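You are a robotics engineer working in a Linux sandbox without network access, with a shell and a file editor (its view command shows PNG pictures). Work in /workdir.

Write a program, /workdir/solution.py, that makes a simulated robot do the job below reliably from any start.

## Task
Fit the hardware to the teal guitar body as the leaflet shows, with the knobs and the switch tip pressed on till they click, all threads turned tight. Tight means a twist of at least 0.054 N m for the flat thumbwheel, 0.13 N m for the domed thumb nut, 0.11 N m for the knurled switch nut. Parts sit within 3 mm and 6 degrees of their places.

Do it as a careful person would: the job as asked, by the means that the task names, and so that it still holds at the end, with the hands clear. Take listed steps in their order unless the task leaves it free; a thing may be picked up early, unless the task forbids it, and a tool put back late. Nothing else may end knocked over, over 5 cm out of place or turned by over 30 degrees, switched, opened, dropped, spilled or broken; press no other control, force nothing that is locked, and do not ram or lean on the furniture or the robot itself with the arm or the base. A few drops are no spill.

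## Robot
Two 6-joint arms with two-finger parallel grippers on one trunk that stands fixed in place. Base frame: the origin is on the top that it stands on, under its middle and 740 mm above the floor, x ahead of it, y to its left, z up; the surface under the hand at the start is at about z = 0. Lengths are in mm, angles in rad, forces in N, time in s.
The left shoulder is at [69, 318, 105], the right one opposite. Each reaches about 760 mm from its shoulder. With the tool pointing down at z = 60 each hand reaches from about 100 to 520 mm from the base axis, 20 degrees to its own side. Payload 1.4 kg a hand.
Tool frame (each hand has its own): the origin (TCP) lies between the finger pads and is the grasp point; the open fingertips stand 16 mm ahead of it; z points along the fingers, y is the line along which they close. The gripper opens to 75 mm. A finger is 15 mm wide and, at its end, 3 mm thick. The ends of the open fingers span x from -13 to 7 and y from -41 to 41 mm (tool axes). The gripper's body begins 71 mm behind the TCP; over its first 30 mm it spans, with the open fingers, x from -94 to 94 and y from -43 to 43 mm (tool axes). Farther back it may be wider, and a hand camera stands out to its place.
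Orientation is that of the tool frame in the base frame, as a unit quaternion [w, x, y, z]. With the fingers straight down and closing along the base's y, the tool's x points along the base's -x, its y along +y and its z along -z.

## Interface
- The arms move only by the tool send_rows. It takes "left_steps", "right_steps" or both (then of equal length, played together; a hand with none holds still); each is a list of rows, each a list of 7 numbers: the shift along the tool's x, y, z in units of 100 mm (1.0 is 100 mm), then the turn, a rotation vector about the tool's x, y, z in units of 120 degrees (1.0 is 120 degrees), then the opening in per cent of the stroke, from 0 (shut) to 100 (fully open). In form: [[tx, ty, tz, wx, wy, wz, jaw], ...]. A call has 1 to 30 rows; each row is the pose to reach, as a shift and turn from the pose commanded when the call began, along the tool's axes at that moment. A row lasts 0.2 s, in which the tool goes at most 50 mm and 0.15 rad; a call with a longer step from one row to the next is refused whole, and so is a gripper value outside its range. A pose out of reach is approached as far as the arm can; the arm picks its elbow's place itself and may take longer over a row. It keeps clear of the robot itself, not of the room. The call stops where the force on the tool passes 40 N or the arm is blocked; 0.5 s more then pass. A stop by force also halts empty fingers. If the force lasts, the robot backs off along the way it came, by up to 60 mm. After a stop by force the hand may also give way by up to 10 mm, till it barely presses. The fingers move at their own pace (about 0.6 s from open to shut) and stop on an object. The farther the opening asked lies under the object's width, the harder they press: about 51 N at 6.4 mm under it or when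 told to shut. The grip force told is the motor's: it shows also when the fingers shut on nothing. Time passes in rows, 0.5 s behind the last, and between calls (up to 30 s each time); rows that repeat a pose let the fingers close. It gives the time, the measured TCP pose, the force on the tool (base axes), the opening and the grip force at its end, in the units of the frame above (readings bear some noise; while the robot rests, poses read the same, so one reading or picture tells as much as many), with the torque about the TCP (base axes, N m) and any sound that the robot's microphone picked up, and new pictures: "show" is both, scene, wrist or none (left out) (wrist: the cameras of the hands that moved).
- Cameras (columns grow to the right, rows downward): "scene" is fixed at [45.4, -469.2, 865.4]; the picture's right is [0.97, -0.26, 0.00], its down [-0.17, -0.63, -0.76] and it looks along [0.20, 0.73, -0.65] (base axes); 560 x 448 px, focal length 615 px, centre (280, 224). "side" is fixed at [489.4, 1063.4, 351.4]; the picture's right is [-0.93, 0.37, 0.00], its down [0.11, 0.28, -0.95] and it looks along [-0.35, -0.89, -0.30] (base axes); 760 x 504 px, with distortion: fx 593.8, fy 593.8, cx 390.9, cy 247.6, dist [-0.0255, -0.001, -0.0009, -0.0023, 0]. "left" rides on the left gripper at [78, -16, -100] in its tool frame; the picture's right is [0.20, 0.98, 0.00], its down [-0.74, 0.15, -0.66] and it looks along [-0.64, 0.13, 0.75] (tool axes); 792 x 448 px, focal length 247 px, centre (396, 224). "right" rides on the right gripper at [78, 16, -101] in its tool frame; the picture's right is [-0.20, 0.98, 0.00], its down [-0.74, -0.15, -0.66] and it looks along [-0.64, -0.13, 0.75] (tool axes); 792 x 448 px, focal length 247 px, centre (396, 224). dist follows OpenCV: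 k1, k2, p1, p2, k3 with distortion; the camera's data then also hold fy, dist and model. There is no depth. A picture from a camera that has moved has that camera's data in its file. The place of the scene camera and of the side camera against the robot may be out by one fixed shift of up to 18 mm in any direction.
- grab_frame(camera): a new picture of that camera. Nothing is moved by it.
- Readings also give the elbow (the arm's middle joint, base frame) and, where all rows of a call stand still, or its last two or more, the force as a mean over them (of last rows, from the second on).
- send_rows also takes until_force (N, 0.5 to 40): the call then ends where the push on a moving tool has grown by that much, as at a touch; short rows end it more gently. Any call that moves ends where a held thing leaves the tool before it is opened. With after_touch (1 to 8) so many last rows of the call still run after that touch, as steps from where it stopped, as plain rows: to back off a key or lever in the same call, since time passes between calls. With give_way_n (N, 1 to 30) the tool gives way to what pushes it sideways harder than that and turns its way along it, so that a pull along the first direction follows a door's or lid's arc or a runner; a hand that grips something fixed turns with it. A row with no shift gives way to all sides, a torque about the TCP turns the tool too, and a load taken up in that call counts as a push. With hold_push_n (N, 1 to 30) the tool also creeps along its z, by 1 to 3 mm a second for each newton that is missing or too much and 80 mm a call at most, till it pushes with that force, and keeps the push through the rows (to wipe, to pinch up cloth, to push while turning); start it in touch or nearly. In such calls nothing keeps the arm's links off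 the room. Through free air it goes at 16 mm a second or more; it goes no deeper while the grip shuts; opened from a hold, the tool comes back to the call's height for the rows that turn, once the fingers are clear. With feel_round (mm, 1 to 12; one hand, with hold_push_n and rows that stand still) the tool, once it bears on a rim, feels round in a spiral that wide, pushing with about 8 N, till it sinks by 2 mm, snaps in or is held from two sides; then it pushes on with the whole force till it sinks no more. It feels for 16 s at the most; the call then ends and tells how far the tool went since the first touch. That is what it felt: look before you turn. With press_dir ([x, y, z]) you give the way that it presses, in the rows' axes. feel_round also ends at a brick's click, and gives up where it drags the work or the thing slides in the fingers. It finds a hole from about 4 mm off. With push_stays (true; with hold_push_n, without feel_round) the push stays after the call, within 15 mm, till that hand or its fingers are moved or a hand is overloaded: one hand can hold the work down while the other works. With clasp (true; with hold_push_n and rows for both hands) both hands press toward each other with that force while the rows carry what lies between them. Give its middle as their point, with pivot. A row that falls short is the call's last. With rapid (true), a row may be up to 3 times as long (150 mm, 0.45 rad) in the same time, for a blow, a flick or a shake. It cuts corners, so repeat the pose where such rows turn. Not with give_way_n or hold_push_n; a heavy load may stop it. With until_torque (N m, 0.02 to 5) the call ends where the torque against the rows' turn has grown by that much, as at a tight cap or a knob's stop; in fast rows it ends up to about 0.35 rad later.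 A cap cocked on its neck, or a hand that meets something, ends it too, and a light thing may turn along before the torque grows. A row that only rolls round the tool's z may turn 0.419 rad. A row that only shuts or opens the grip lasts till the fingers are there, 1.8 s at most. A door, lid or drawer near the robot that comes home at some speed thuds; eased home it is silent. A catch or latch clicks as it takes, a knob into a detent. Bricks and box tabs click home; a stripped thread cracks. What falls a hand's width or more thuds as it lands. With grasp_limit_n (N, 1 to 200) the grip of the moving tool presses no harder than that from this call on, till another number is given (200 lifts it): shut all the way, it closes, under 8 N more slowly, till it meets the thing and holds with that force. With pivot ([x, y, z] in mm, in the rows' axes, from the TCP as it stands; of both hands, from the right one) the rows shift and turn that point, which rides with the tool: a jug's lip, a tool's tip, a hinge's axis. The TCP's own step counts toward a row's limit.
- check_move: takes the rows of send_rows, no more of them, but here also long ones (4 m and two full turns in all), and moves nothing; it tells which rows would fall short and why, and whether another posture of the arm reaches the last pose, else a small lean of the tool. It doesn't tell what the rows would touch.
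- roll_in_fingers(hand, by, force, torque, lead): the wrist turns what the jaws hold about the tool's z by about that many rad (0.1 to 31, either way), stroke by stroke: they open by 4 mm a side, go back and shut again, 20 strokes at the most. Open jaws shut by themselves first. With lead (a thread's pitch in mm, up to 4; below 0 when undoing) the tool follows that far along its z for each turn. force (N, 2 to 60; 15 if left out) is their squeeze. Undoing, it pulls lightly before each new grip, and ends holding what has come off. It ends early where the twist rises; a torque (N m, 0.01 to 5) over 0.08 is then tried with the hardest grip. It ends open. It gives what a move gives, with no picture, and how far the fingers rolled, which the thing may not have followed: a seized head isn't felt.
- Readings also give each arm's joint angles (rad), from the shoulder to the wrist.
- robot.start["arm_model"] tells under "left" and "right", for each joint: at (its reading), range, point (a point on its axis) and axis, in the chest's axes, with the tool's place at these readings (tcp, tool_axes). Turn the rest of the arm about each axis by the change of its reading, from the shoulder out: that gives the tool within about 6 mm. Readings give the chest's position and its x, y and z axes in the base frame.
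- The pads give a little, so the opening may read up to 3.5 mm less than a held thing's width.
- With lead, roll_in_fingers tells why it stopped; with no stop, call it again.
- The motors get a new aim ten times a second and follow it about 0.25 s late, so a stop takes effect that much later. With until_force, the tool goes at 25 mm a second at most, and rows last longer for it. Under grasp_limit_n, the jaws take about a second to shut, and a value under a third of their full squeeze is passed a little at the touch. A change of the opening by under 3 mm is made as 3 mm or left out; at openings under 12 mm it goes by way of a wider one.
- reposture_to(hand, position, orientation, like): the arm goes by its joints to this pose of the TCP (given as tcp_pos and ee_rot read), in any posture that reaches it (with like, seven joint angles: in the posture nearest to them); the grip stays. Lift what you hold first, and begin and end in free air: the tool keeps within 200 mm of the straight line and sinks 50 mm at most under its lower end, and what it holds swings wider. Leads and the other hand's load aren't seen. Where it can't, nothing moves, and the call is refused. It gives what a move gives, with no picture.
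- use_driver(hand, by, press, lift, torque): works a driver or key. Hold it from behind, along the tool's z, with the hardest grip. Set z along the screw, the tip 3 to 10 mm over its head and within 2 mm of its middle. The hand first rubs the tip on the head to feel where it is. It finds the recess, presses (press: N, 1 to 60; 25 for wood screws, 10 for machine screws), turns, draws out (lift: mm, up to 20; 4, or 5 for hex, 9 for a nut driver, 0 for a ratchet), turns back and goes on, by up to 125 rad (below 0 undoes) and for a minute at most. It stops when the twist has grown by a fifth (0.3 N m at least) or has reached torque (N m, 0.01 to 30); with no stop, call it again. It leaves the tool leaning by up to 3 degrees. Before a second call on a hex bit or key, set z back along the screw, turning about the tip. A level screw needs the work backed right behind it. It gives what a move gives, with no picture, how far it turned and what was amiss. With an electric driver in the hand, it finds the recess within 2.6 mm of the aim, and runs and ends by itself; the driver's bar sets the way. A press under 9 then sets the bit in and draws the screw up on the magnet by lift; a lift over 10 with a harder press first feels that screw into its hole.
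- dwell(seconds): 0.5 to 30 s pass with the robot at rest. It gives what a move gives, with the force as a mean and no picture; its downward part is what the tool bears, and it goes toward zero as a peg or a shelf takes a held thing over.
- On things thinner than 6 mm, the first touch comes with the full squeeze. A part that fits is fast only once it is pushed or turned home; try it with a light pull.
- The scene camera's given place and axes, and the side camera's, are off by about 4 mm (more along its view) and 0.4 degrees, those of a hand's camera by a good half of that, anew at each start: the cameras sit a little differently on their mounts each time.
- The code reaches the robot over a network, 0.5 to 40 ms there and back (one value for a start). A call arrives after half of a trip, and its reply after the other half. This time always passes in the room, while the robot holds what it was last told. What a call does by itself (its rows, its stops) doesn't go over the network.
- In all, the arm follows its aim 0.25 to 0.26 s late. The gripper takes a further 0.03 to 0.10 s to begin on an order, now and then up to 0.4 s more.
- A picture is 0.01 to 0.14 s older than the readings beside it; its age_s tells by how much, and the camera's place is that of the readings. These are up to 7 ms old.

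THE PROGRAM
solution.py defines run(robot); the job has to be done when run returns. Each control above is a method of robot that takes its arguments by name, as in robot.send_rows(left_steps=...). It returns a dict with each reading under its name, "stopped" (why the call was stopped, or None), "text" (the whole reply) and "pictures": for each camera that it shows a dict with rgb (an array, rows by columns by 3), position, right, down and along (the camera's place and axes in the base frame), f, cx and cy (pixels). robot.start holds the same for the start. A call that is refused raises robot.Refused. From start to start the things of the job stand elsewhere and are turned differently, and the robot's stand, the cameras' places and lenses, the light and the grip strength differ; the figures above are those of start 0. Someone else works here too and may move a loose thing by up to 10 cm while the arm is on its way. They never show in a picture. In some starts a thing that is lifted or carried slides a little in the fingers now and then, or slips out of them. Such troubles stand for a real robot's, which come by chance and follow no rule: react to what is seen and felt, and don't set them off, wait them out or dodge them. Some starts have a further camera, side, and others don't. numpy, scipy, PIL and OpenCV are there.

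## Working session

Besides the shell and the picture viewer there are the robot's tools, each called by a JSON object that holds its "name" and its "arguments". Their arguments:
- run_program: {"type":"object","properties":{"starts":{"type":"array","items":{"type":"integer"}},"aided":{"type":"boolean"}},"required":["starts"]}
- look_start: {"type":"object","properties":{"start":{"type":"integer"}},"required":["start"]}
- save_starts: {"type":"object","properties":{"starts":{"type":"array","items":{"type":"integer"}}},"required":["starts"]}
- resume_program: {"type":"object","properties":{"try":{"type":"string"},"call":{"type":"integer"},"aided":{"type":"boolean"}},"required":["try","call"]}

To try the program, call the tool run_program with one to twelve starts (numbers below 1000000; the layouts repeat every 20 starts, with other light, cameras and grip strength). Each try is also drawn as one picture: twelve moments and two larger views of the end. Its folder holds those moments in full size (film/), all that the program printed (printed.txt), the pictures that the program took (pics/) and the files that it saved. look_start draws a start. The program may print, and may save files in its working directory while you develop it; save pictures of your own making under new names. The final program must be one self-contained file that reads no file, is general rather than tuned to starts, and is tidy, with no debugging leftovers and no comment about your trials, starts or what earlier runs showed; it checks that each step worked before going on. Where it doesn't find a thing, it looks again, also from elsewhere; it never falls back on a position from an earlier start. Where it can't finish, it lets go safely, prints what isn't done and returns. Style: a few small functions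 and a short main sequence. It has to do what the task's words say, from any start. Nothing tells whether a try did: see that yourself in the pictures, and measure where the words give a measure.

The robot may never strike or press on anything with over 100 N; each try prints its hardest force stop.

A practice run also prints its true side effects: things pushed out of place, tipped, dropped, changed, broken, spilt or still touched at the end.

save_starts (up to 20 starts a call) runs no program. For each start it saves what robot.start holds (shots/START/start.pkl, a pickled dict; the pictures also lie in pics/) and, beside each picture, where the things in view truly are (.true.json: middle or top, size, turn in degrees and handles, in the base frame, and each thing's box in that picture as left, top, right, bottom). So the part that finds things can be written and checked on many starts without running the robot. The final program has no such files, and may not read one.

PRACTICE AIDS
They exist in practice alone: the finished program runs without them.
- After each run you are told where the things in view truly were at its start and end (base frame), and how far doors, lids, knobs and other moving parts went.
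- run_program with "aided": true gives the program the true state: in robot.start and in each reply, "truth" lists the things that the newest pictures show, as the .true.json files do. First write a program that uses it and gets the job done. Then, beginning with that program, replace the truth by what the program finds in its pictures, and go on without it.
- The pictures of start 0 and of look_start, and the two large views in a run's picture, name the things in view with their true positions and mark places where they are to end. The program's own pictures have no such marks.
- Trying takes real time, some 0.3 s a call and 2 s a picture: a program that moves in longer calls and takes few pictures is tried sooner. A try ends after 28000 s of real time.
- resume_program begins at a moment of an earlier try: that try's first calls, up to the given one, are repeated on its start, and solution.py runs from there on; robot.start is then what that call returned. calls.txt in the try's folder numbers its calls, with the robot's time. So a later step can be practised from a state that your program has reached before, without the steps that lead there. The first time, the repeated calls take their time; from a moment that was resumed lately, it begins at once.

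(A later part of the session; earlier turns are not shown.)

```bash
cd /workdir; sed -n 886,1270p solution.py
```

```text
# ------------------------------------------------------------------ finding loose parts

CELL = 1.25


@functools.lru_cache(None)
def stencil(kind, yaw):
    """The grain of a part's face."""
    half = int(np.hypot(*kind.size[:2]) / 2 / CELL) + 4
    image = np.zeros((4 * (2 * half + 1),) * 2, np.float32)
    for k, outline in enumerate(kind.face):
        corners = (apply(turn(yaw), outline)[:, 1::-1] / CELL + half) * 4 + 1.5
        cv2.fillConvexPoly(image, np.round(corners * 16).astype(np.int32), 0 if k else 1, shift=4)
    image = cv2.resize(cv2.GaussianBlur(image, (0, 0), 1.5), None, fx=0.25, fy=0.25, interpolation=cv2.INTER_AREA)
    lines = grain(image, 0.3)
    return lines / abs(lines).sum()


def likely_places(view, kind, area, reach):
    """Poses within reach of a level frame's origin at which a kind's face matches the view best."""
    xs, ys = (span(half, CELL) for half in reach)
    colour, seen = view.from_above(area @ shift(z=kind.face[0][0, 2]), xs, ys)
    lines = colour_grain(colour) * cv2.erode(seen.astype(np.uint8), np.ones((3, 3)))
    yaws = [0] if kind.round else range(0, 180, 4)
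    size = [cv2.getOptimalDFTSize(n) for n in lines.shape]
    spectrum, matches = fft.fft2(lines.astype(np.complex64), size), []
    for yaw in yaws:
        half = len(stencil(kind, yaw)) // 2
        match = fft.ifft2(spectrum * fft.fft2(stencil(kind, yaw).astype(np.complex64), size).conj()).real
        matches.append(np.roll(match, (half, half), (0, 1))[:len(xs), :len(ys)])
    best, which = np.max(matches, axis=0), np.argmax(matches, axis=0)
    peaks = np.argwhere((best == cv2.dilate(best, np.ones((9, 9)))) & (best > 0.4))
    peaks = sorted(peaks, key=lambda peak: -best[tuple(peak)])[:20 if kind.small else 5]
    return [area @ shift(xs[i], ys[j]) @ turn(yaws[which[i, j]] + flip)
            for i, j in peaks for flip in ((0, 180) if 0 < kind.tipped < 180 else (0,))]


@dataclass(eq=False)
class Part:
    kind: Kind
    pose: np.ndarray
    score: float = 1.0

    place = property(lambda self: self.pose[:2, 3])
    top = property(lambda self: self.pose[2, 3] + self.kind.size[2])

    @property
    def merit(self):
        """Its score, less a doubt if nothing but its outline tells that it has fallen over."""
        return self.score - (0 if self.kind.marks else self.kind.tipped / 600)

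    def distance(self, points):
        """How far points lie from it, as seen from above."""
        local = abs(apply(inv(self.pose), points)[..., :2])
        half = np.array(self.kind.size[:2]) / 2
        return norm(local, axis=-1) - half[0] if self.kind.round else norm(np.maximum(local - half, 0), axis=-1)


def has_finish(view, kind, pose):
    """Whether a thing has a part's colour, and bare bench round it."""
    height = kind.size[2] if kind.tipped else kind.face[0][0, 2]
    rim = kind.footprint(4)
    rim[:, 2] = np.where(rim[:, :2] @ inv(pose)[:2, 3] < 0, height, 0)
    face = kind.face[0] * [*(1 - 3.6 / np.ptp(kind.face[0], axis=0)[:2]), 1]
    rim, face = (view.project(pose, np.vstack([loop, (loop + np.roll(loop, 1, 0)) / 2])) for loop in (rim, face))
    if view.shows(face).mean() < 0.7 or view.shows(rim).mean() < 0.3:
        return False
    rim, face = (tones(sample(view.image, pixels[view.shows(pixels)])) for pixels in (rim, face))
    contrast = np.median(face, 0) - np.median(rim, 0)
    wooden = (abs(rim - view.bench_tones) < [0.8, 0.3, 0.09]).all(1).mean()
    return wooden > 0.6 and (contrast > kind.finish[0]).all() and (contrast < kind.finish[1]).all()


def match(view, kind, rough):
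    """The part that fits a view best, near a rough pose."""
    pose = view.fit(kind.shape, inv(view.camera) @ rough, spread(2, 2, 0.7, 0.2, 2), (3, 2, 2)).pose
    return Part(kind, view.camera @ pose, view.likeness(kind, pose))


def matches(view, kind, area, reach):
    """Things in an area that have the outlines of a kind of part."""
    return [match(view, kind, rough) for rough in likely_places(view, kind, area, reach)]


def seen_in_all(views, part):
    """A part, scored by all the views that show its place."""
    scores = [match(view, part.kind, part.pose).score for view in views
              if view.shows(view.project(inv(view.camera) @ part.pose, part.kind.volume())).mean() > 0.8]
    return Part(part.kind, upright(part.pose), sum(scores) / max(len(scores), 1.5))


def parts_in(view, kinds, least_score):
    """The parts that a view shows standing on the bench."""
    ahead = min(150, view.camera[2, 3] * np.tan(rad(tilt(view.camera))) - 50)
    area = shift(*view.camera[:2, 3]) @ turn(bearing(view.camera[:3, 2])) @ shift(ahead)
    return [part for kind in kinds for part in matches(view, kind, area, (160, 280))
            if part.score > least_score and has_finish(view, kind, inv(view.camera) @ part.pose)]


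def sift(sightings):
    """One part for each thing that was seen, the likeliest first. Big parts rule out small ones in their place."""
    def evidence(part):
        return part.merit + norm([other.merit for other in sightings
                                  if other.kind is part.kind and norm(other.place - part.place) < 12], 8)

    parts = []
    for part in sorted(sightings, key=lambda part: -evidence(part) - 0.2 * np.log(np.prod(part.kind.size))):
        if all(other.distance(part.pose[:3, 3]) > 8 and part.distance(other.pose[:3, 3]) > 8 for other in parts):
            parts.append(part)
    return sorted(parts, key=lambda part: -evidence(part))


# ------------------------------------------------------------------ fetching parts

# Where the left hand looks for parts from: distance and direction from the arm's foot, roll and stoop.
STATIONS = [(300, 0, -90), (250, -15, -90), (200, -30, -110), (270, -50, -45), (360, -70, -15, 20), (360, -70, 30, 20),
            (200, -60, -45), (175, -50, 0, 20), (200, -45, 0), (380, -25, 0), (250, -15, 45), (175, 0, 0, 20),
            (230, 5, 45), (200, 30, 110), (320, 45, 60), (350, 30, 45), (400, 15, 0), (200, 45, -45), (175, 50, 0, 20)]


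@dataclass
class Bench:
    """What is known of the workplace."""
    arms: list
    body: np.ndarray
    leaflet: np.ndarray                          # the left end of its foot; it leans back along x
    loose: list = field(default_factory=list)    # parts that lie about
    fitted: dict = field(default_factory=dict)   # for the steps begun, their parts in the body's frame
    ground: list = field(default_factory=list)   # points that are known to be on the bench
    missed: list = field(default_factory=list)   # poses from which a hand did not get a part
    awkward: list = field(default_factory=list)  # parts as they lay when they had to be moved first

    def body_outline(self):
        return apply(self.body, np.pad(BODY_OUTLINE, ((0, 0), (0, 1))))[:, :2]

    def from_body(self, points):
        """How far points lie from the body, as seen from above."""
        flat = apply(inv(self.body), points).reshape(-1, 3)
        return np.reshape([-cv2.pointPolygonTest(BODY_OUTLINE, (x, y), True) - BODY_ROUNDING for x, y, _ in flat],
                          np.shape(points)[:-1])

    def from_leaflet(self, points):
        x, y, z = apply(inv(self.leaflet), points).T
        return np.maximum(0.58 * z - x, y)

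    def room(self, points, but=None):
        """The least distance between the points of a hand and the things round it."""
        pegs = [Part(TIP, shift(*at, 10)) for at in [SWITCH, *POSTS, *STUDS]] + [Part(TIP, shift(*at, -4)) for at in POTS]
        things = [part for part in self.loose if part is not but]
        things += [Part(part.kind, self.body @ part.pose) for part in [*self.fitted.values(), *pegs]]
        gaps = [self.from_leaflet(points)]
        if points[:, 2].min() < BODY_HEIGHT - 15:
            gaps.append(np.maximum(self.from_body(points), points[:, 2] - BODY_HEIGHT))
        return np.min(gaps + [np.maximum(part.distance(points), points[:, 2] - part.top) for part in things])

    def note(self, sightings):
        """Add parts that were seen to the known ones."""
        self.loose = sift([part for part in sightings if self.from_leaflet(part.pose[:3, 3]) > 15
                           and self.from_body(part.pose[:3, 3]) > 0] + self.loose)
        self.ground += [part.place for part in self.loose if part.score > 0.85]
        for part in self.loose:
            part.pose = upright(part.pose)


def survey(bench, kinds, round_number):
    """Look over the bench for parts; every round looks from other places."""
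    arm, sightings = bench.arms[0], []
    arm.get_ready(STROKE)
    for radius, out, *turns in STATIONS:
        with contextlib.suppress(Trouble):
            view = look_from(arm, radius + 12 * np.sin(2 * round_number), out + 9 * np.sin(round_number), *turns)
            sightings += parts_in(view, kinds, min(0.62, 0.67 - 0.05 * round_number))
    bench.loose = [part for part in bench.loose if part.kind not in kinds]
    bench.note(sightings)


def find(bench, kind):
    for round_number in range(1, 5):
        for part in bench.loose:
            if part.kind in rests_of(kind):
                return part
        if round_number < 4:
            survey(bench, rests_of(kind), round_number)
    raise Lost(f'the {kind.name} was not found')


def strays(bench, views, kind, area):
    """Parts of a kind that some views show in an area, on the bench or on the body, however they lie."""
    known = [Part(part.kind, bench.body @ part.pose) for part in bench.fitted.values()] + bench.loose
    for view, rest, on_body in itertools.product(views, rests_of(kind), (False, True)):
        for part in matches(view, rest, shift(*area[:2, 3], BODY_HEIGHT) if on_body else area, (130, 130)):
            if (part.score > 0.6 and (bench.from_body(part.pose[:3, 3]) < 0) == on_body
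                    and all(other.distance(part.pose[:3, 3]) > 5 for other in known)
                    and (on_body or has_finish(view, rest, inv(view.camera) @ part.pose))):
                yield seen_in_all(views, part)


def look_round(bench, arm, kind, heading=(0, 0, 0)):
    """Look from several sides for a part that has gone astray near a hand.
    If it lies on its side, a likely heading tells one end from the other."""
    area, views = shift(*arm.hand[:2, 3], arm.table), []
    arm.get_ready(STROKE)
    for ahead, roll in ((0, 0), (-20, 80), (60, 0), (-20, -80), (-60, 0)):
        with contextlib.suppress(Trouble):
            joints = arm.over(area @ turn(bearing(area[:2, 3] - arm.foot) + roll) @ shift(ahead))
            if bench.from_leaflet(apply(arm.hand_at(joints), hand_points(STROKE))).min() > 15:
                arm.travel(joints)
                views.append(arm.look())
    found = [part for part in strays(bench, views, kind, area) if part.score > part.kind.least_score]
    found.sort(key=lambda part: 0.1 * (part.kind.tipped == 90 and part.pose[:3, 0] @ heading < 0) - part.merit)
    bench.loose[:0] = found[:1]


def opening_for(kind):
    return kind.size[1] + 14


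def grips(bench, arm, part, leans):
    """Poses of a hand round a part, with a fingertip level with its foot, each with its awkwardness.
    The hand is tipped back and aside by one of some pairs of angles."""
    kind, outward, opening = part.kind, part.place - arm.foot, opening_for(part.kind)
    places = (0, -25, 25) if kind.size[0] > 3 * kind.size[1] else (0,)
    for roll, along, (back, aside) in itertools.product(range(0, 360, 15 if kind.round else 180), places, leans):
        roll += back + aside if kind.round else 0   # so that neighbouring leans try rolls in between
        sideways = abs(np.sin(rad(aside)))
        hand = part.pose @ shift(along, 0, sideways * opening / 2) @ turn(roll) @ turn(aside, (1, 0, 0)) @ leant(back)
        away = abs((bearing(hand[:3, 0]) - bearing(outward) + 180) % 360 - 180)
        if away < 118 and norm(outward) < 680 and sideways * (kind.size[1] + 7) < kind.size[2] - 2:
            crowding = np.exp(-bench.room(apply(hand, hand_points(opening)), part) / 2.5)
            misses = sum(norm(untwist(inv(miss) @ hand) / spread(15, 15, 15, 8, 20)) < 1 for miss in bench.missed)
            yield 60 * sideways + 50 * crowding + 12 * misses + abs(along) / 2 + away / 60, hand


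def ways_to_right(kind, held):
    """Poses of a fallen part on its edge in which the hand that holds it stays off the bench."""
    return [pose for pose in kind.on_edge() if kind.tipped and apply(pose @ inv(held), GRIPPER)[:, 2].min() > 2]


def good_grip(bench, arm, part, lean):
    """The best pose of a hand, tipped back by lean, for taking a part; or None.
    A part that has fallen over is taken in such a way that the hand can turn it over."""
    kind = part.kind
    leans = [lean] if not kind.tipped else [36, -36] if kind.small else [0]
    choices = [(cost, hand) for cost, hand in grips(bench, arm, part, [(back, 0) for back in leans])
               if cost < 18 and (not kind.tipped or ways_to_right(kind, inv(hand) @ part.pose))]
    return next((hand for _, hand in sorted(choices, key=lambda choice: choice[0]) if arm.berth(hand) == BERTH), None)


def any_grip(bench, part):
    """An arm that gets at a part, with its fingers pointing outward or in under the robot; and the pose of its hand."""
    choices = []
    for arm in bench.arms:
        arm.get_ready(opening_for(part.kind))
        way = arm.to_robot(part.pose) if norm(part.place - arm.foot) < 400 else part.place - arm.foot
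        choices += [(cost + tilt(hand), arm, hand) for cost, hand in
                    grips(bench, arm, part, itertools.product(span(36, 6), span(30, 6))) if hand[:2, 2] @ way <= 0]
    least, best = 130, None
    for cost, arm, hand in sorted(choices, key=lambda choice: choice[0]):
        if cost < least:
            cost += 4 * (BERTH - arm.berth(hand))
        if cost < least:
            least, best = cost, (arm, hand)
    if best is None:
        bench.loose.remove(part)
        raise Trouble(f'the {part.kind.name} is out of reach')
    return best


def see_standing(view, part, reach):
    """Bring up to date where a part stands, given its height."""
    kind = part.kind
    rough = view.snap(kind, inv(view.camera) @ part.pose, span(reach), span(reach))
    fit = view.fit(kind.shape, rough, spread(1, 1, 0.01, 0.01, 0.01 if kind.round else 2), (3, 2, 2))
    if view.likeness(kind, fit.pose) < 0.4:
        raise Trouble(f'the {kind.name} is no longer where it was')
    part.pose = upright(view.camera @ fit.pose)


def spot_again(view, part):
    """Look for a part where it was last seen."""
    kind, height = part.kind, part.pose[2, 3]
    nudged = view.camera @ view.snap(kind, inv(view.camera) @ part.pose, span(12, 1), span(12, 1))
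    near = [seen for seen in [match(view, kind, nudged), *matches(view, kind, shift(*part.pose[:3, 3]), (75, 75))]
            if norm(seen.place - part.place) < max(20, kind.size[0] / 3) and seen.score > 0.5]
    if not near:
        raise Trouble(f'the {kind.name} is no longer where it was')
    best = max(near, key=lambda seen: seen.score).pose
    turned = 0 if kind.round else (bearing(best[:3, 0]) - bearing(part.pose[:3, 0]) + 90) % 180 - 90
    part.pose = shift(*best[:2, 3], height) @ turn(bearing(part.pose[:3, 0]) + turned)


def lowest_tip(arm):
    return apply(arm.hand, [(x, y * arm.gap / 2, 0) for x in (-6, 6) for y in (-1, 1)])[:, 2].min()


def land_round(arm, part, grip):
    """Set the open fingertips down on both sides of a part, on what it stands on."""
    kind, level = part.kind, part.pose[2, 3]
    arm.move(*[poised(part.pose @ grip, max(HOVER, kind.size[2] + 10))] * 3, step=20)
    view = arm.look()
    spot_again(view, part)
    sightline = part.pose[:3, 3] - view.camera[:3, 3]
    for attempt in range(5):
        for height, step in ((kind.size[2] + 12, 10), (max(kind.size[2] + 2, 12), 8), (6, 6)):
            arm.move(poised(part.pose @ grip, height), step=step)
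        arm.press(3, 5)
        if lowest_tip(arm) > level + 5:
            arm.press(5, 5)
        landed = lowest_tip(arm) < level + max(7, 0.45 * kind.size[2]) + 2 * attempt
        if landed:
            part.pose[:3, 3] += sightline * (lowest_tip(arm) - part.pose[2, 3]) / sightline[2]
        see_standing(arm.look(), part, 6)
        off = (inv(part.pose @ grip) @ arm.hand)[:2, 3]
        if landed and norm(off) < (3.5 if kind.round else 5):
            return
        arm.lift(kind.size[2] + 14)
    raise Trouble(f'the fingers do not get round the {kind.name}')


def close_on(arm, part, grip, height):
    """Shut the fingers on a part, at a height over its foot; returns how it should lie in the hand."""
    kind, on_bench = part.kind, part.pose[2, 3] < BODY_HEIGHT / 2
    if on_bench:
        part.pose[2, 3] = arm.table
    land_round(arm, part, grip)
    raised = shift(z=height) @ arm.hand
    for _ in range(3):
        if raised[2, 3] - arm.hand[2, 3] > 1.2:
            arm.move(raised, step=5)
    held = inv(arm.hand) @ part.pose
    arm.set_fingers(0)
    least = 3 if kind.tipped else kind.size[1] - 4.6
    if not least < arm.gap < kind.size[1] + 2 + abs(held[1, 2]) * kind.size[2]:
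        raise Trouble(f'the fingers missed the {kind.name}')
    if on_bench:
        arm.table = (arm.table + part.pose[2, 3]) / 2
    if height:
        arm.press(3, 3)
        held[2, 3] = (inv(arm.hand) @ part.pose)[2, 3] - 0.6
    held = turn(np.degrees(np.arcsin(held[1, 2])), (1, 0, 0)) @ held
    return shift(y=-held[1, 3]) @ held @ turn(90 - (bearing(held[:3, 0]) + 90) % 180)


def take(bench, arm, part, hand, height=0):
    """Pick a part up."""
    arm.go_over(hand)
    bench.loose.remove(part)
    try:
        arm.load = Part(part.kind, close_on(arm, part, inv(part.pose) @ hand, height))
    except Trouble:
        bench.missed.append(hand)
        arm.set_fingers(opening_for(part.kind))
        look_round(bench, arm, part.kind)
        raise
    arm.taken = arm.hand
    arm.lift(HOVER)


def see_load(arm, view, tolerance=1.2):
    """How a part lies in the hand. It may have shifted along the pads, but by no more than a tolerance."""
    load = arm.load
    rough = view.snap(load.kind, inv(arm.mount) @ load.pose, span(4), [0])
    fit = view.fit(load.kind.shape, rough, spread(1, 0.25, 0.01, 0.01, 0.01 if load.kind.round else 0.4), (3, 2, 2))
    pose = arm.mount @ fit.pose
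    if view.likeness(load.kind, fit.pose) < 0.3 or norm(pose[:3, 3] - load.pose[:3, 3]) > tolerance:
        raise Trouble(f'the {load.kind.name} slid in the fingers')
    return pose


def let_go(arm, opening):
    arm.load = None
    arm.set_fingers(opening)
    arm.lift(30)


def free_spots(bench, kind, arms):
    """Poses on the bench with room for a part, in easy reach of some arms; the best first."""
    ground = cv2.convexHull(np.float32([*bench.ground, *bench.body_outline(), bench.arms[0].foot, (0, 0)]))
    poses = np.array([shift(x, y) @ turn(yaw) for x in range(110, 420, 20) for y in range(-140, 600, 20)
                      if np.hypot(x, y) > 135 and all(200 < norm(arm.foot - [x, y]) < 425 for arm in arms)
                      and cv2.pointPolygonTest(ground, (x, y), True) > kind.size[0] / 2 + 10
                      for yaw in range(0, 360, 30)])
    sole = kind.footprint()[::3]
    soles = np.array([apply(pose, np.vstack([sole * [x, y, 1] for x in (1, 0.5, 0) for y in (1, 0)])) for pose in poses])
    shunned = bench.loose + [part for part in bench.awkward if part.kind is kind]
```

View /workdir/runs/062_start480/film.png

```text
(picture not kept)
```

```bash
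cd /workdir/runs/062_start480; awk '$2>800 && $2<1120' calls.txt | awk '{printf "%s:%s:%s ", $1,$2,substr($4,1,1)} END{print ""}' | fold -w 220 | head -30; ls pics | grep png | sort -n | awk -F_ '$1>700' | tr '\n' ' ' | cut -c1-2500
```

```text
642:800.3:s 643:800.3:g 644:801.4:s 645:802.4:s 646:803.3:s 647:804.8:s 648:804.9:g 649:805.9:s 650:806.9:s 651:807.2:c 652:807.3:c 653:808.1:s 654:809.7:s 655:816.3:s 656:817.6:s 657:819.4:s 658:820.8:s 659:821.6:s 660:
822.4:s 661:823.3:s 662:824.3:s 663:824.3:c 664:829.7:s 665:831.5:s 666:831.5:g 667:832.3:s 668:833.3:s 669:834.9:s 670:837.4:s 671:837.5:g 672:840.3:s 673:840.3:g 674:843.1:s 675:843.1:g 676:845.9:s 677:846.0:g 678:848.
8:s 679:848.8:g 680:851.1:s 681:854.6:s 682:854.6:g 683:856.2:s 684:856.2:g 685:858.2:s 686:858.2:g 687:860.4:s 688:860.5:g 689:862.6:s 690:862.6:g 691:863.9:s 692:865.9:s 693:865.9:g 694:868.8:s 695:868.8:g 696:871.6:s 
697:871.7:g 698:873.4:s 699:873.5:g 700:875.4:s 701:875.5:g 702:878.3:s 703:878.3:g 704:880.2:s 705:880.3:g 706:882.8:s 707:882.8:g 708:886.5:s 709:886.5:g 710:888.6:s 711:888.6:g 712:890.7:s 713:890.7:g 714:893.5:s 715:
893.5:g 716:895.9:s 717:895.9:g 718:898.7:s 719:898.7:g 720:899.9:s 721:900.6:s 722:905.2:s 723:905.2:g 724:907.0:s 725:907.0:g 726:909.0:s 727:909.0:g 728:911.4:s 729:911.5:g 730:913.3:s 731:913.3:g 732:915.5:s 733:915.
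5:g 734:917.0:s 735:919.4:s 736:919.4:g 737:922.3:s 738:922.3:g 739:923.9:s 740:923.9:g 741:926.0:s 742:926.0:g 743:928.7:s 744:928.8:g 745:931.2:s 746:931.2:g 747:932.5:s 748:934.5:s 749:934.5:g 750:938.1:s 751:938.1:g 
752:940.4:s 753:940.4:g 754:942.4:s 755:942.4:g 756:945.0:s 757:945.1:g 758:947.4:s 759:947.4:g 760:949.8:s 761:949.8:g 762:951.3:s 763:952.0:s 764:953.8:s 765:954.5:c 766:957.8:s 767:959.5:s 768:959.5:g 769:960.5:s 770:
961.5:s 771:962.4:s 772:963.6:s 773:963.6:g 774:966.6:s 775:966.6:g 776:969.5:s 777:969.5:g 778:972.5:s 779:972.5:g 780:975.3:s 781:975.3:g 782:978.0:s 783:980.7:s 784:985.3:s 785:985.4:g 786:986.7:s 787:986.7:g 788:988.
7:s 789:988.7:g 790:990.9:s 791:991.0:g 792:992.8:s 793:992.8:g 794:995.0:s 795:995.0:g 796:996.2:s 797:998.6:s 798:998.6:g 799:1001.4:s 800:1001.4:g 801:1002.6:s 802:1003.6:s 803:1003.6:g 804:1005.6:s 805:1005.7:g 806:1
008.2:s 807:1008.3:g 808:1010.3:s 809:1010.3:g 810:1012.7:s 811:1012.7:g 812:1016.2:s 813:1016.3:g 814:1018.3:s 815:1018.4:g 816:1020.2:s 817:1020.3:g 818:1023.0:s 819:1023.0:g 820:1025.2:s 821:1025.3:g 822:1027.8:s 823:
1027.8:g 824:1029.0:s 825:1029.7:s 826:1034.3:s 827:1034.3:g 828:1035.9:s 829:1035.9:g 830:1038.0:s 831:1038.0:g 832:1040.2:s 833:1040.2:g 834:1042.0:s 835:1042.0:g 836:1044.2:s 837:1044.3:g 838:1045.6:s 839:1048.0:s 840
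:1048.0:g 841:1050.6:s 842:1050.6:g 843:1051.8:s 844:1052.8:s 845:1052.8:g 846:1054.8:s 847:1054.9:g 848:1057.5:s 849:1057.6:g 850:1059.7:s 851:1059.8:g 852:1062.3:s 853:1062.3:g 854:1065.7:s 855:1065.7:g 856:1067.9:s 85
7:1067.9:g 858:1069.7:s 859:1069.7:g 860:1072.4:s 861:1072.4:g 862:1074.6:s 863:1074.7:g 864:1077.1:s 865:1077.1:g 866:1078.4:s 867:1078.5:c 868:1080.9:s 869:1082.6:s 870:1082.6:g 871:1083.5:s 872:1084.5:s 873:1085.4:s 8
74:1088.2:s 875:1088.2:g 876:1091.0:s 877:1091.1:g 878:1093.9:s 879:1093.9:g 880:1096.7:s 881:1096.8:g 882:1099.6:s 883:1099.6:g 884:1103.7:s 885:1103.8:c 886:1106.6:s 887:1108.4:s 888:1108.4:g 889:1109.3:s 890:1110.3:s 
891:1111.6:s 892:1114.1:s 893:1114.1:g 894:1117.1:s 895:1117.2:g 
718_left.png 723_left.png 726_left.png 728_left.png 730_left.png 732_left.png 735_left.png 737_left.png 739_left.png 741_left.png 743_left.png 746_left.png 748_left.png 750_left.png 752_left.png 754_left.png 756_left.png 758_left.png 760_left.png 763_left.png 765_left.png 767_left.png 769_left.png 771_left.png 773_left.png 777_left.png 779_left.png 781_left.png 783_left.png 785_left.png 787_left.png 790_left.png 792_left.png 794_left.png 796_left.png 798_left.png 800_left.png 804_left.png 806_left.png 808_left.png 810_left.png 812_left.png 814_left.png 816_left.png 823_right.png 828_right.png 830_right.png 832_right.png 834_right.png 836_right.png 841_left.png 843_left.png 845_left.png 847_left.png 849_left.png 851_left.png 854_left.png 856_left.png 859_left.png 861_left.png 863_left.png 865_left.png 867_left.png 869_left.png 871_left.png 873_left.png 875_left.png 877_left.png 879_left.png 883_left.png 885_left.png 888_left.png 890_left.png 892_left.png 894_left.png 897_left.png 899_left.png 902_left.png 904_left.png 906_left.png 908_left.png 910_left.png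 912_left.png 914_left.png 916_left.png 918_left.png 920_left.png 922_left.png 927_left.png 932_left.png 934_left.png 937_left.png 939_left.png 941_left.png 946_left.png 951_left.png 953_left.png 955_left.png 957_left.png 959_left.png 962_left.png 964_left.png 966_left.png 968_left.png 970_left.png 972_left.png 974_left.png 976_left.png 980_left.png 982_left.png 984_left.png 986_left.png 989_left.png 991_left.png 993_left.png 995_left.png 997_left.png 999_left.png 1001_left.png 1004_left.png 1006_left.png 1008_left.png 1010_left.png 1012_left.png 1014_left.png 1017_left.png 1019_left.png 1021_left.png 1023_left.png 1025_left.png 1027_left.png 1031_left.png 1033_left.png 1035_left.png 1037_left.png 1039_left.png 1041_left.png 1043_left.png 1049_left.png 1054_left.png 1056_left.png 1058_left.png 1060_left.png 1062_left.png 1069_right.png 1074_right.png 1076_right.png 1079_right.png 1081_right.png 1083_right.png 1090_left.png 1092_left.png 1094_left.png 1096_left.png 1098_left.png 1101_left.png 1103_left.png 1105_left.png 1107_left.png 1109_left.png 1111_left.png 1113_left.png 1115_left.png 1117_left.png 1119_left.png 1121_left.png 1123_left.png 1125_left.png 1127_left.png 1131_left.png 1133_left.png 1135_left.png 1137_left.png 1139_left.png 1141_left.png 1144_left.png 1146_left.png 1149_left.png 1151_left.png 1153_left.png 1155_left.png 1157_left.png 1159_left.png 1161_left.png 1163_left.png 1165_left.png 11
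```

```bash
cd /workdir/runs/062_start480; cat > /tmp/grab.py <<'E'
import sys,glob,cv2,numpy as np,os
d='/workdir/runs/'+sys.argv[1]
calls=[l.split() for l in open(d+'/calls.txt')]
g=[int(c[0]) for c in calls if c[3]=='grab_frame']
p=sorted(glob.glob(d+'/pics/*.png'),key=lambda f:int(os.path.basename(f).split('_')[0]))
p=p[len(p)-len(g):]
m=dict(zip(g,p));tiles=[]
for a in sys.argv[2:]:
    im=cv2.imread(m[int(a)])[0:330,76:716]
    cv2.putText(im,a+' '+os.path.basename(m[int(a)]),(5,20),0,0.6,(0,255,255),2);tiles.append(im)
while len(tiles)%3: tiles.append(0*tiles[0])
cv2.imwrite('/workdir/view/grab.png',np.vstack([np.hstack(tiles[i:i+3]) for i in range(0,len(tiles),3)]))
E
python3 /tmp/grab.py 062_start480 666 671 673 675 677 679 768 773 870; cd /workdir; sed -n 420,498p solution.py
```

```text
                found.append(np.c_[points, normals, np.full(len(k), solid[:, 2].max())])
        points, normals, top = np.split(np.vstack(found), [3, 5], axis=1)
        pixels = self.project(pose, points)
        seen = np.flatnonzero(self.shows(pixels))
        outer, inner = (heights[tuple(np.round(pixels[seen] + step * normals[seen]).astype(int).T[::-1])]
                        for step in (2.5, -1.5))
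        seen = seen[(outer < points[seen, 2] + 0.5) & (inner < top[seen, 0] + 0.1)]
        return points[seen], normals[seen]

    def edges(self, pixels, normals, reach, on_teal):
        """How far along each normal the likeliest edge lies, and how strong it is."""
        steps = np.arange(-reach - 3, reach + 3.1, 0.5)
        line, across = pixels[:, None] + steps[:, None] * normals[:, None], normals[:, None, ::-1] * [1, -1]
        colours = sum(sample(self.image, line + side * across) for side in (-1, 0, 1)) / 3
        slope = norm(colours[:, 6:-4] - colours[:, 4:-6], axis=2)
        inner, outer, steps = colours[:, 1:-9], colours[:, 9:-1], steps[5:-5]
        strength = slope / np.sqrt(20 + (inner + outer).mean(2) / 2)
        inner, outer = teal(inner[on_teal]), teal(outer[on_teal])
        strength[on_teal] *= np.clip([(outer - inner) / 0.15, outer / 0.1 + 0.5, (0.12 - inner) / 0.1], 0, 1).prod(0)
        peaks = (slope[:, 1:-1] >= slope[:, 2:]) & (slope[:, 1:-1] > slope[:, :-2])
        strength = strength[:, 1:-1] * peaks * np.exp(-(steps[1:-1] / reach) ** 2)
        row, best = np.arange(len(pixels)), strength.argmax(1)
        left, middle, right = (slope[row, best + k] for k in range(3))
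        return steps[best + 1] + 0.25 * (left - right) / np.minimum(left - 2 * middle + right, -1e-6), strength[row, best]

    def fit(self, shape, guess, doubt, reaches=(4, 3, 2, 2), screens=(), of_body=False, start=None):
        """Move a shape from a guessed pose, no further than doubt suggests, onto the picture's edges."""
        pose = guess if start is None else start
        for reach in reaches:
            points, normals = self.outline(shape, pose, screens, of_body)
            if len(points) < 6:
                return Fit(pose, np.zeros((6, 6)), 0, 0.0)
            pixels = self.project(pose, points)
            offset, strength = self.edges(pixels, normals, reach, of_body & (points[:, 2] >= 0))
            goal, trust = (pixels * normals).sum(1) + offset, np.clip(strength / 0.6 - 0.5, 0, 1)
            for _ in range(3):
                seen = apply(pose, points)
                error = goal - (self.project(pose, points) * normals).sum(1)
                pull = np.c_[normals, -(normals * seen[:, :2]).sum(1) / seen[:, 2]] * self.focal / seen[:, 2:]
                pull = pull @ pose[:3, :3]
                slopes = np.c_[pull, np.cross(points, pull)]
                weights = trust / (1 + (4 * error / reach) ** 2) / (reach / 2) ** 2
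                weight = slopes.T @ (slopes * weights[:, None])
                away = untwist(inv(guess) @ pose) / doubt ** 2
                pose = pose @ twist(np.linalg.solve(weight + np.diag(doubt ** -2), slopes.T @ (weights * error) - away))
        hits = trust * (abs(error) < 0.9)
        return Fit(pose, weight, int(hits.sum()), hits.mean())

    def agreement(self, shape, pose, screens=()):
        """How well the picture's edges run along each point of a shape's outlines, from -1 to 1."""
        points, normals = self.outline(shape, pose, screens)
        if len(points) < 4:
            return np.zeros(1)
        pixels, expected = self.project(pose, points), (normals @ [1, -1j]) ** 2
        beside = [sample(self.grain, pixels + side * normals) @ [1, 1j] for side in (-0.5, 0.5)]
        return (beside * expected).real.max(0)

    def snap(self, kind, pose, xs, ys):
        """A part's pose, shifted within its own plane to where its outlines best match the picture."""
        points, normals = self.outline(kind.shape, pose)
        if len(points) < 4:
            return pose
        shifts = np.array(list(itertools.product(xs, ys, [0])))
        pixels = self.project(pose, points + shifts[:, None])
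        match = (sample(self.grain, pixels) @ [1, 1j] * (normals @ [1, -1j]) ** 2).real * self.shows(pixels)
        return pose @ shift(*shifts[match.mean(1).argmax()])

    def likeness(self, kind, pose):
        """How much a part at a pose looks like the picture, up to 1."""
        whole = self.agreement(kind.shape, pose).mean()
        return min(whole, self.agreement(kind.marks, pose, kind.solids).mean() + 0.25) if kind.marks else whole

    def from_above(self, plane, xs, ys):
        """The picture, redrawn on a grid in a plane; and where that is seen."""
        grid = np.stack(np.broadcast_arrays(xs[:, None], ys[None], 0), -1)
        pixels = self.project(inv(self.camera) @ plane, grid)
        return sample(self.image, pixels), self.shows(pixels)
```

View /workdir/view/grab.png

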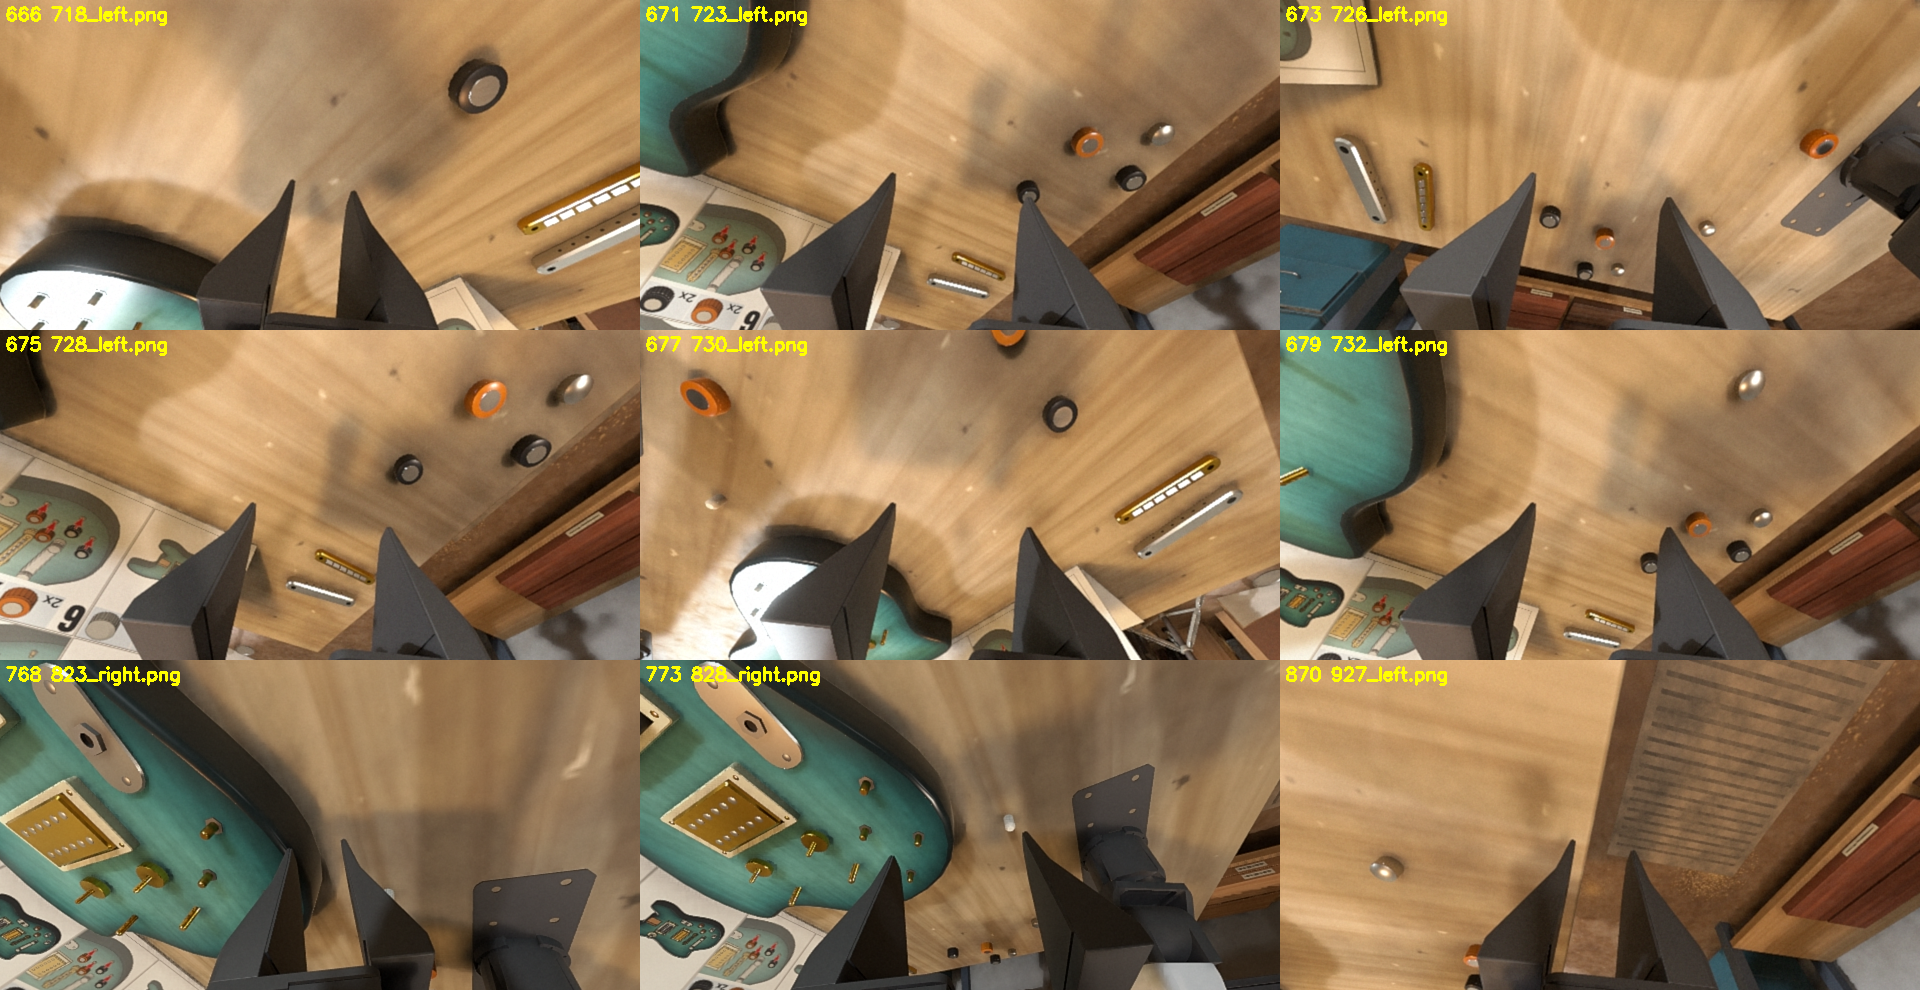

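```bash
cd /workdir/dev; cat dbg.py; cat e_mech.py; ls | tr '\n' ' '; grep -n "log(" ../src/70_fetch.py ../src/60_parts.py ../src/90_main.py
```

```text
# ---- debug harness
import pickle, time, traceback, os, glob
np.set_printoptions(precision=2, suppress=True, linewidth=200)
_log = open('log.txt', 'w', buffering=1)
_n = [0]
def log(*a): print(*a, file=_log)
_view_init = View.__init__
def _vi(self, picture, arm):
    _view_init(self, picture, arm); _n[0] += 1; self.n = _n[0]
    cv2.imwrite(f'v{self.n:03d}.png', picture['rgb'][:, :, ::-1], [cv2.IMWRITE_PNG_COMPRESSION, 1])
    pickle.dump(dict(side=arm.side, joints=arm.joints, gap=arm.gap, hand=arm.hand, mount=arm.mount.copy(), truth=_truth[0], call=_calls[0], load=arm.load and (arm.load.kind.name, arm.load.pose.copy()), opening=arm.opening), open(f'v{self.n:03d}.pkl', 'wb'))
    log(f'  [view {self.n}]')
View.__init__ = _vi
_calls = [0]; _truth = [None]; _cpu = [time.process_time()]
class Spy:
    def __init__(s, robot): s._r = robot; s.start = robot.start; s.Refused = robot.Refused
    def __getattr__(s, name):
        f = getattr(s._r, name)
        def call(**k):
            cpu = time.process_time() - _cpu[0]; r = f(**k); _calls[0] += 1; _cpu[0] = time.process_time(); _truth[0] = r.get('truth')
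            if cpu > 0.7: log('  cpu %.1f' % cpu)
            if name not in ('grab_frame', 'check_move'):
                side = k.get('hand') or ('left' if 'left_steps' in k else 'right' if 'right_steps' in k else 'left')
                opts = {a: b for a, b in k.items() if not a.endswith('_steps') and a not in ('press_dir', 'hand')}
                known = ('time_s', 'left_', 'right_', 'chest', 'left joints', 'right joints', 'truth')
                extra = ' | '.join(l for l in r['text'].split('\n') if l and not l.startswith(known) and not l.startswith('stops so far'))
                log(f"  #{_calls[0]} t={r['time_s']} {name.replace('send_rows', 'rows')} {side[0]} n={len(k.get(side + '_steps', []))} {opts or ''} z={r[side + '_tcp_pos'][2]} Fz={r[side + '_contact_force'][2]} gap={r[side + '_finger_gap']} {extra.replace('; the commanded pose is now the measured one', '')}")
            return r
        return call
def show(T): return untwist(T) * [1, 1, 1, 57.296, 57.296, 57.296]
def checkpoint(bench, step):
    P = lambda parts: [(p.kind.name, p.pose, p.score) for p in parts]
    arms = [{k: v for k, v in a.__dict__.items() if k not in ('robot', 'partner', 'reply')} | {'load': a.load and P([a.load])} for a in bench.arms]
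    pickle.dump(dict(body=bench.body, leaflet=bench.leaflet, loose=P(bench.loose), fitted=P(bench.fitted.values()), ground=bench.ground, extra=(LEAFLET.index(step),), arms=arms), open(f'ck{_calls[0]:04d}.pkl', 'wb'))
    if step is LEAFLET[0] and not any(a.load for a in bench.arms):
        for p in bench.loose: log(p.kind.name, show(p.pose), p.score)
    log('CHECKPOINT', _calls[0], LEAFLET.index(step), step.kind.name, 'held' if any(a.load for a in bench.arms) else '')
def restore(robot, name, call):
    d = glob.glob(f'/workdir/runs/{name}*')[0]; s = pickle.load(open(f'{d}/ck{call:04d}.pkl', 'rb')); KN = {k.name: k for k in KINDS}
    for f in ('start.pkl', 'cal.pkl'): open(f, 'wb').write(open(f'{d}/{f}', 'rb').read())
    P = lambda parts: [Part(KN[n], p, sc) for n, p, sc in parts]
    arms = []
    for state in s['arms']:
        a = Arm.__new__(Arm); a.__dict__.update(dict(table=0.0, load=None) | {k: v for k, v in state.items() if k not in ('berth', 'clicked')}); a.robot, a.reply = robot, robot.start; arms.append(a)
        a.load = a.load and P(a.load)[0]
    arms[0].partner, arms[1].partner = arms[::-1]; _calls[0] = call
    return Bench(arms, s['body'], s.get('leaflet', s['body'] @ shift(168, 335, -BODY_HEIGHT)), P(s['loose']), dict(zip(LEAFLET, P(s['fitted']))), s.get('ground', [p[1][:2, 3] for p in s['loose']])), s['extra'][0]
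def calibrated(bench):
    robot = bench.arms[0].robot; log('body', show(bench.body))
    pickle.dump({k: v for k, v in robot.start.items() if k != 'pictures'} | {'pictures': {s: robot.start['pictures'][s] for s in ('left', 'right')}}, open('start.pkl', 'wb'))
    pickle.dump((bench.body, [(a.errors, a.mount) for a in bench.arms], _n[0]), open('cal.pkl', 'wb'))
_run = run
def run(robot):
    try: _run(Spy(robot))
    except Exception: log(traceback.format_exc()); print('CRASH')
a.py base0.py body0.pkl body0.py build.py bundle.py cover.pkl cover.py cover2.py cover3.py cover4.py cover5.py crops.py crops2.py dbg.py det1.pkl det1.py det2.pkl det2.py det3.py det4.py det5.pkl det5.py dims.py e_ag.py e_dome.py e_drop.py e_drop2.py e_feel.py e_grip.py e_mech.py e_near.py e_res.py e_ret.py e_right.py e_screw.py e_self.py e_servo.py e_strip.py e_survey.py e_topple.py ed.py ed50.py ed51.py ed52.py ed53.py edg.py endchk.py eng.py evd.py evd2.py evlr.py evrest.py exp_fric.py feat.py final.py fing.pkl finger.py finger2.py fingermask.py fric.py geo.py held.py hv.py j1.py j2.py j3.py j4.py kcal.py kin.py lf.py lg.sh lnd.py lnd2.py lnd3.py lq.sh m1.py m2.py mask0.npy mast.py mont.py offs.py ov.py ov2.sh ovb.py pr.py reach.py rect.py refit.py refit2.py rep.py res.sh rim0.py rim1.py rim2.py rim3.py rim4.py s1.py sheet.py sm.sh sol.py steps.py sub.py sy.py sy2.py t1.py t10.py t2.py t3.py t4.py t5.py t6.py t6b.py t7.py t8.py t9.py tipped.py tipsheet.py tipsheet2.py tipv.py tr.py vw.py ../src/70_fetch.py:101:    log('    dropped', [(part.kind.tipped, *part.pose[:3, 3].round().tolist(), round(float(part.score), 2)) for part in found[:12]])
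../src/70_fetch.py:165:    log('    part', show(view.camera @ fit.pose), 'like %.2f' % view.likeness(kind, fit.pose))
../src/70_fetch.py:181:    log('    spot', show(best), 'score %.2f moved' % max(seen.score for seen in near), best[:2, 3] - part.place, turned)
../src/70_fetch.py:207:        log('    landed', landed, off)
../src/70_fetch.py:258:    log('    held', load.pose[:3, 3], show(arm.mount @ fit.pose), 'like %.2f sup %.2f' % (view.likeness(load.kind, fit.pose), fit.support))
../src/70_fetch.py:308:    log('    set down', show(pose))
../src/60_parts.py:109:    for part in sorted(sightings, key=lambda part: -evidence(part) - 0.2 * np.log(np.prod(part.kind.size))):
../src/90_main.py:49:    log('    arm', arm.side, lean)
../src/90_main.py:84:            log('TROUBLE', trouble)
```

```bash
cd /workdir/dev; cat e_survey.py; cat vw.py; cat evd2.py; cat build.py
```

```text
def run(robot):
    robot = Spy(robot)
    pickle.dump({k: v for k, v in robot.start.items() if k != 'pictures'} | {'pictures': {s: robot.start['pictures'][s] for s in ('left', 'right')}}, open('start.pkl', 'wb'))
    arms = [Arm(robot, s) for s in ('left', 'right')]
    arms[0].partner, arms[1].partner = arms[::-1]
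    body = find_body(arms); log('rough', show(body))
    body = study_body(arms[::-1], body); print('body', show(body))
    for a in arms: log(a.side, (a.errors / LIKELY_ERRORS).reshape(4, 6))
    pickle.dump((body, [(a.errors, a.mount) for a in arms], _n[0]), open('cal.pkl', 'wb'))
    a = arms[0]
    for r, out, roll in [(240, -65, 0), (330, -35, 0), (220, -20, 0), (380, -5, 0), (230, 15, 0), (380, 20, 0), (240, 50, 0), (200, 60, 90), (230, 25, 90), (210, -10, 90), (210, -50, 90)]:
        look_from(a, r, out, roll)
from rep import *
# usage: vw.py run k1 k2 ... : crops round the fingertips
R=Run(sys.argv[1]);ims=[];ks=[int(k) for k in sys.argv[2:]]
for k in ks:
    v=R.view(k);im=canvas(v,2,.75);u=v.project(inv(v.arm.mount),[0,0,0])*2
    ims.append(cv2.getRectSubPix(im,(300,260),(float(u[0]),float(u[1])+20)))
sheet(ims,min(5,len(ks)),'../view/a.jpg',[str(k) for k in ks])
from rep import *
from multiprocessing import Pool
KN={k.name:k for k in KINDS}
sets=[]
for f in sorted(glob.glob('../runs/04[2-7]*/lr*.pkl')):
    s=pickle.load(open(f,'rb'))
    if s['truth']:
        t=min(s['truth'],key=lambda t:norm(t['centre'][:2]-s['spot']));sets.append((f.split('/')[2],range(s['views'][0],s['views'][1]+1),s['spot'],s['table'],t['tilt'],s['kind']))
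def one(s):
    name,ks,spot,table,tilt_,kind=s;R=Run(name);V=[R.view(k) for k in ks];out={}
    for K in rests_of(KN[kind]):
        f=[seen_in_all(V,p) for v in V for p in matches(v,K,shift(*spot,table),(70,70)) if p.score>0.6 and norm(p.place-spot)<60 and has_finish(v,K,inv(v.camera)@p.pose)]
        out[K.tipped]=max([p.score for p in f],default=0)
    return kind,tilt_,out
with Pool(2) as p:res=p.map(one,sets)
pickle.dump(res,open('/tmp/evd2.pkl','wb'))
for kind in KN:
    for lo,hi in((0,15),(15,150),(150,181)):
        r=[o for k,t,o in res if k==kind and lo<=t<hi]
        if r: print(kind,(lo,hi),len(r),' | '.join(f'{t}: '+' '.join('%.2f'%x for x in np.percentile([o[t] for o in r],[0,15,50,85,100])) for t in r[0]))
import glob,sys,os
root=os.path.dirname(os.path.dirname(os.path.abspath(__file__)))
src=''.join(open(f).read() for f in sorted(glob.glob(root+'/src/[0-9]*.py')))
open(root+'/dev/sol.py','w').write(src)
extra=''.join('\n\n'+open(f).read() for f in sys.argv[1:])
open(root+'/solution.py','w').write(src+extra)
```

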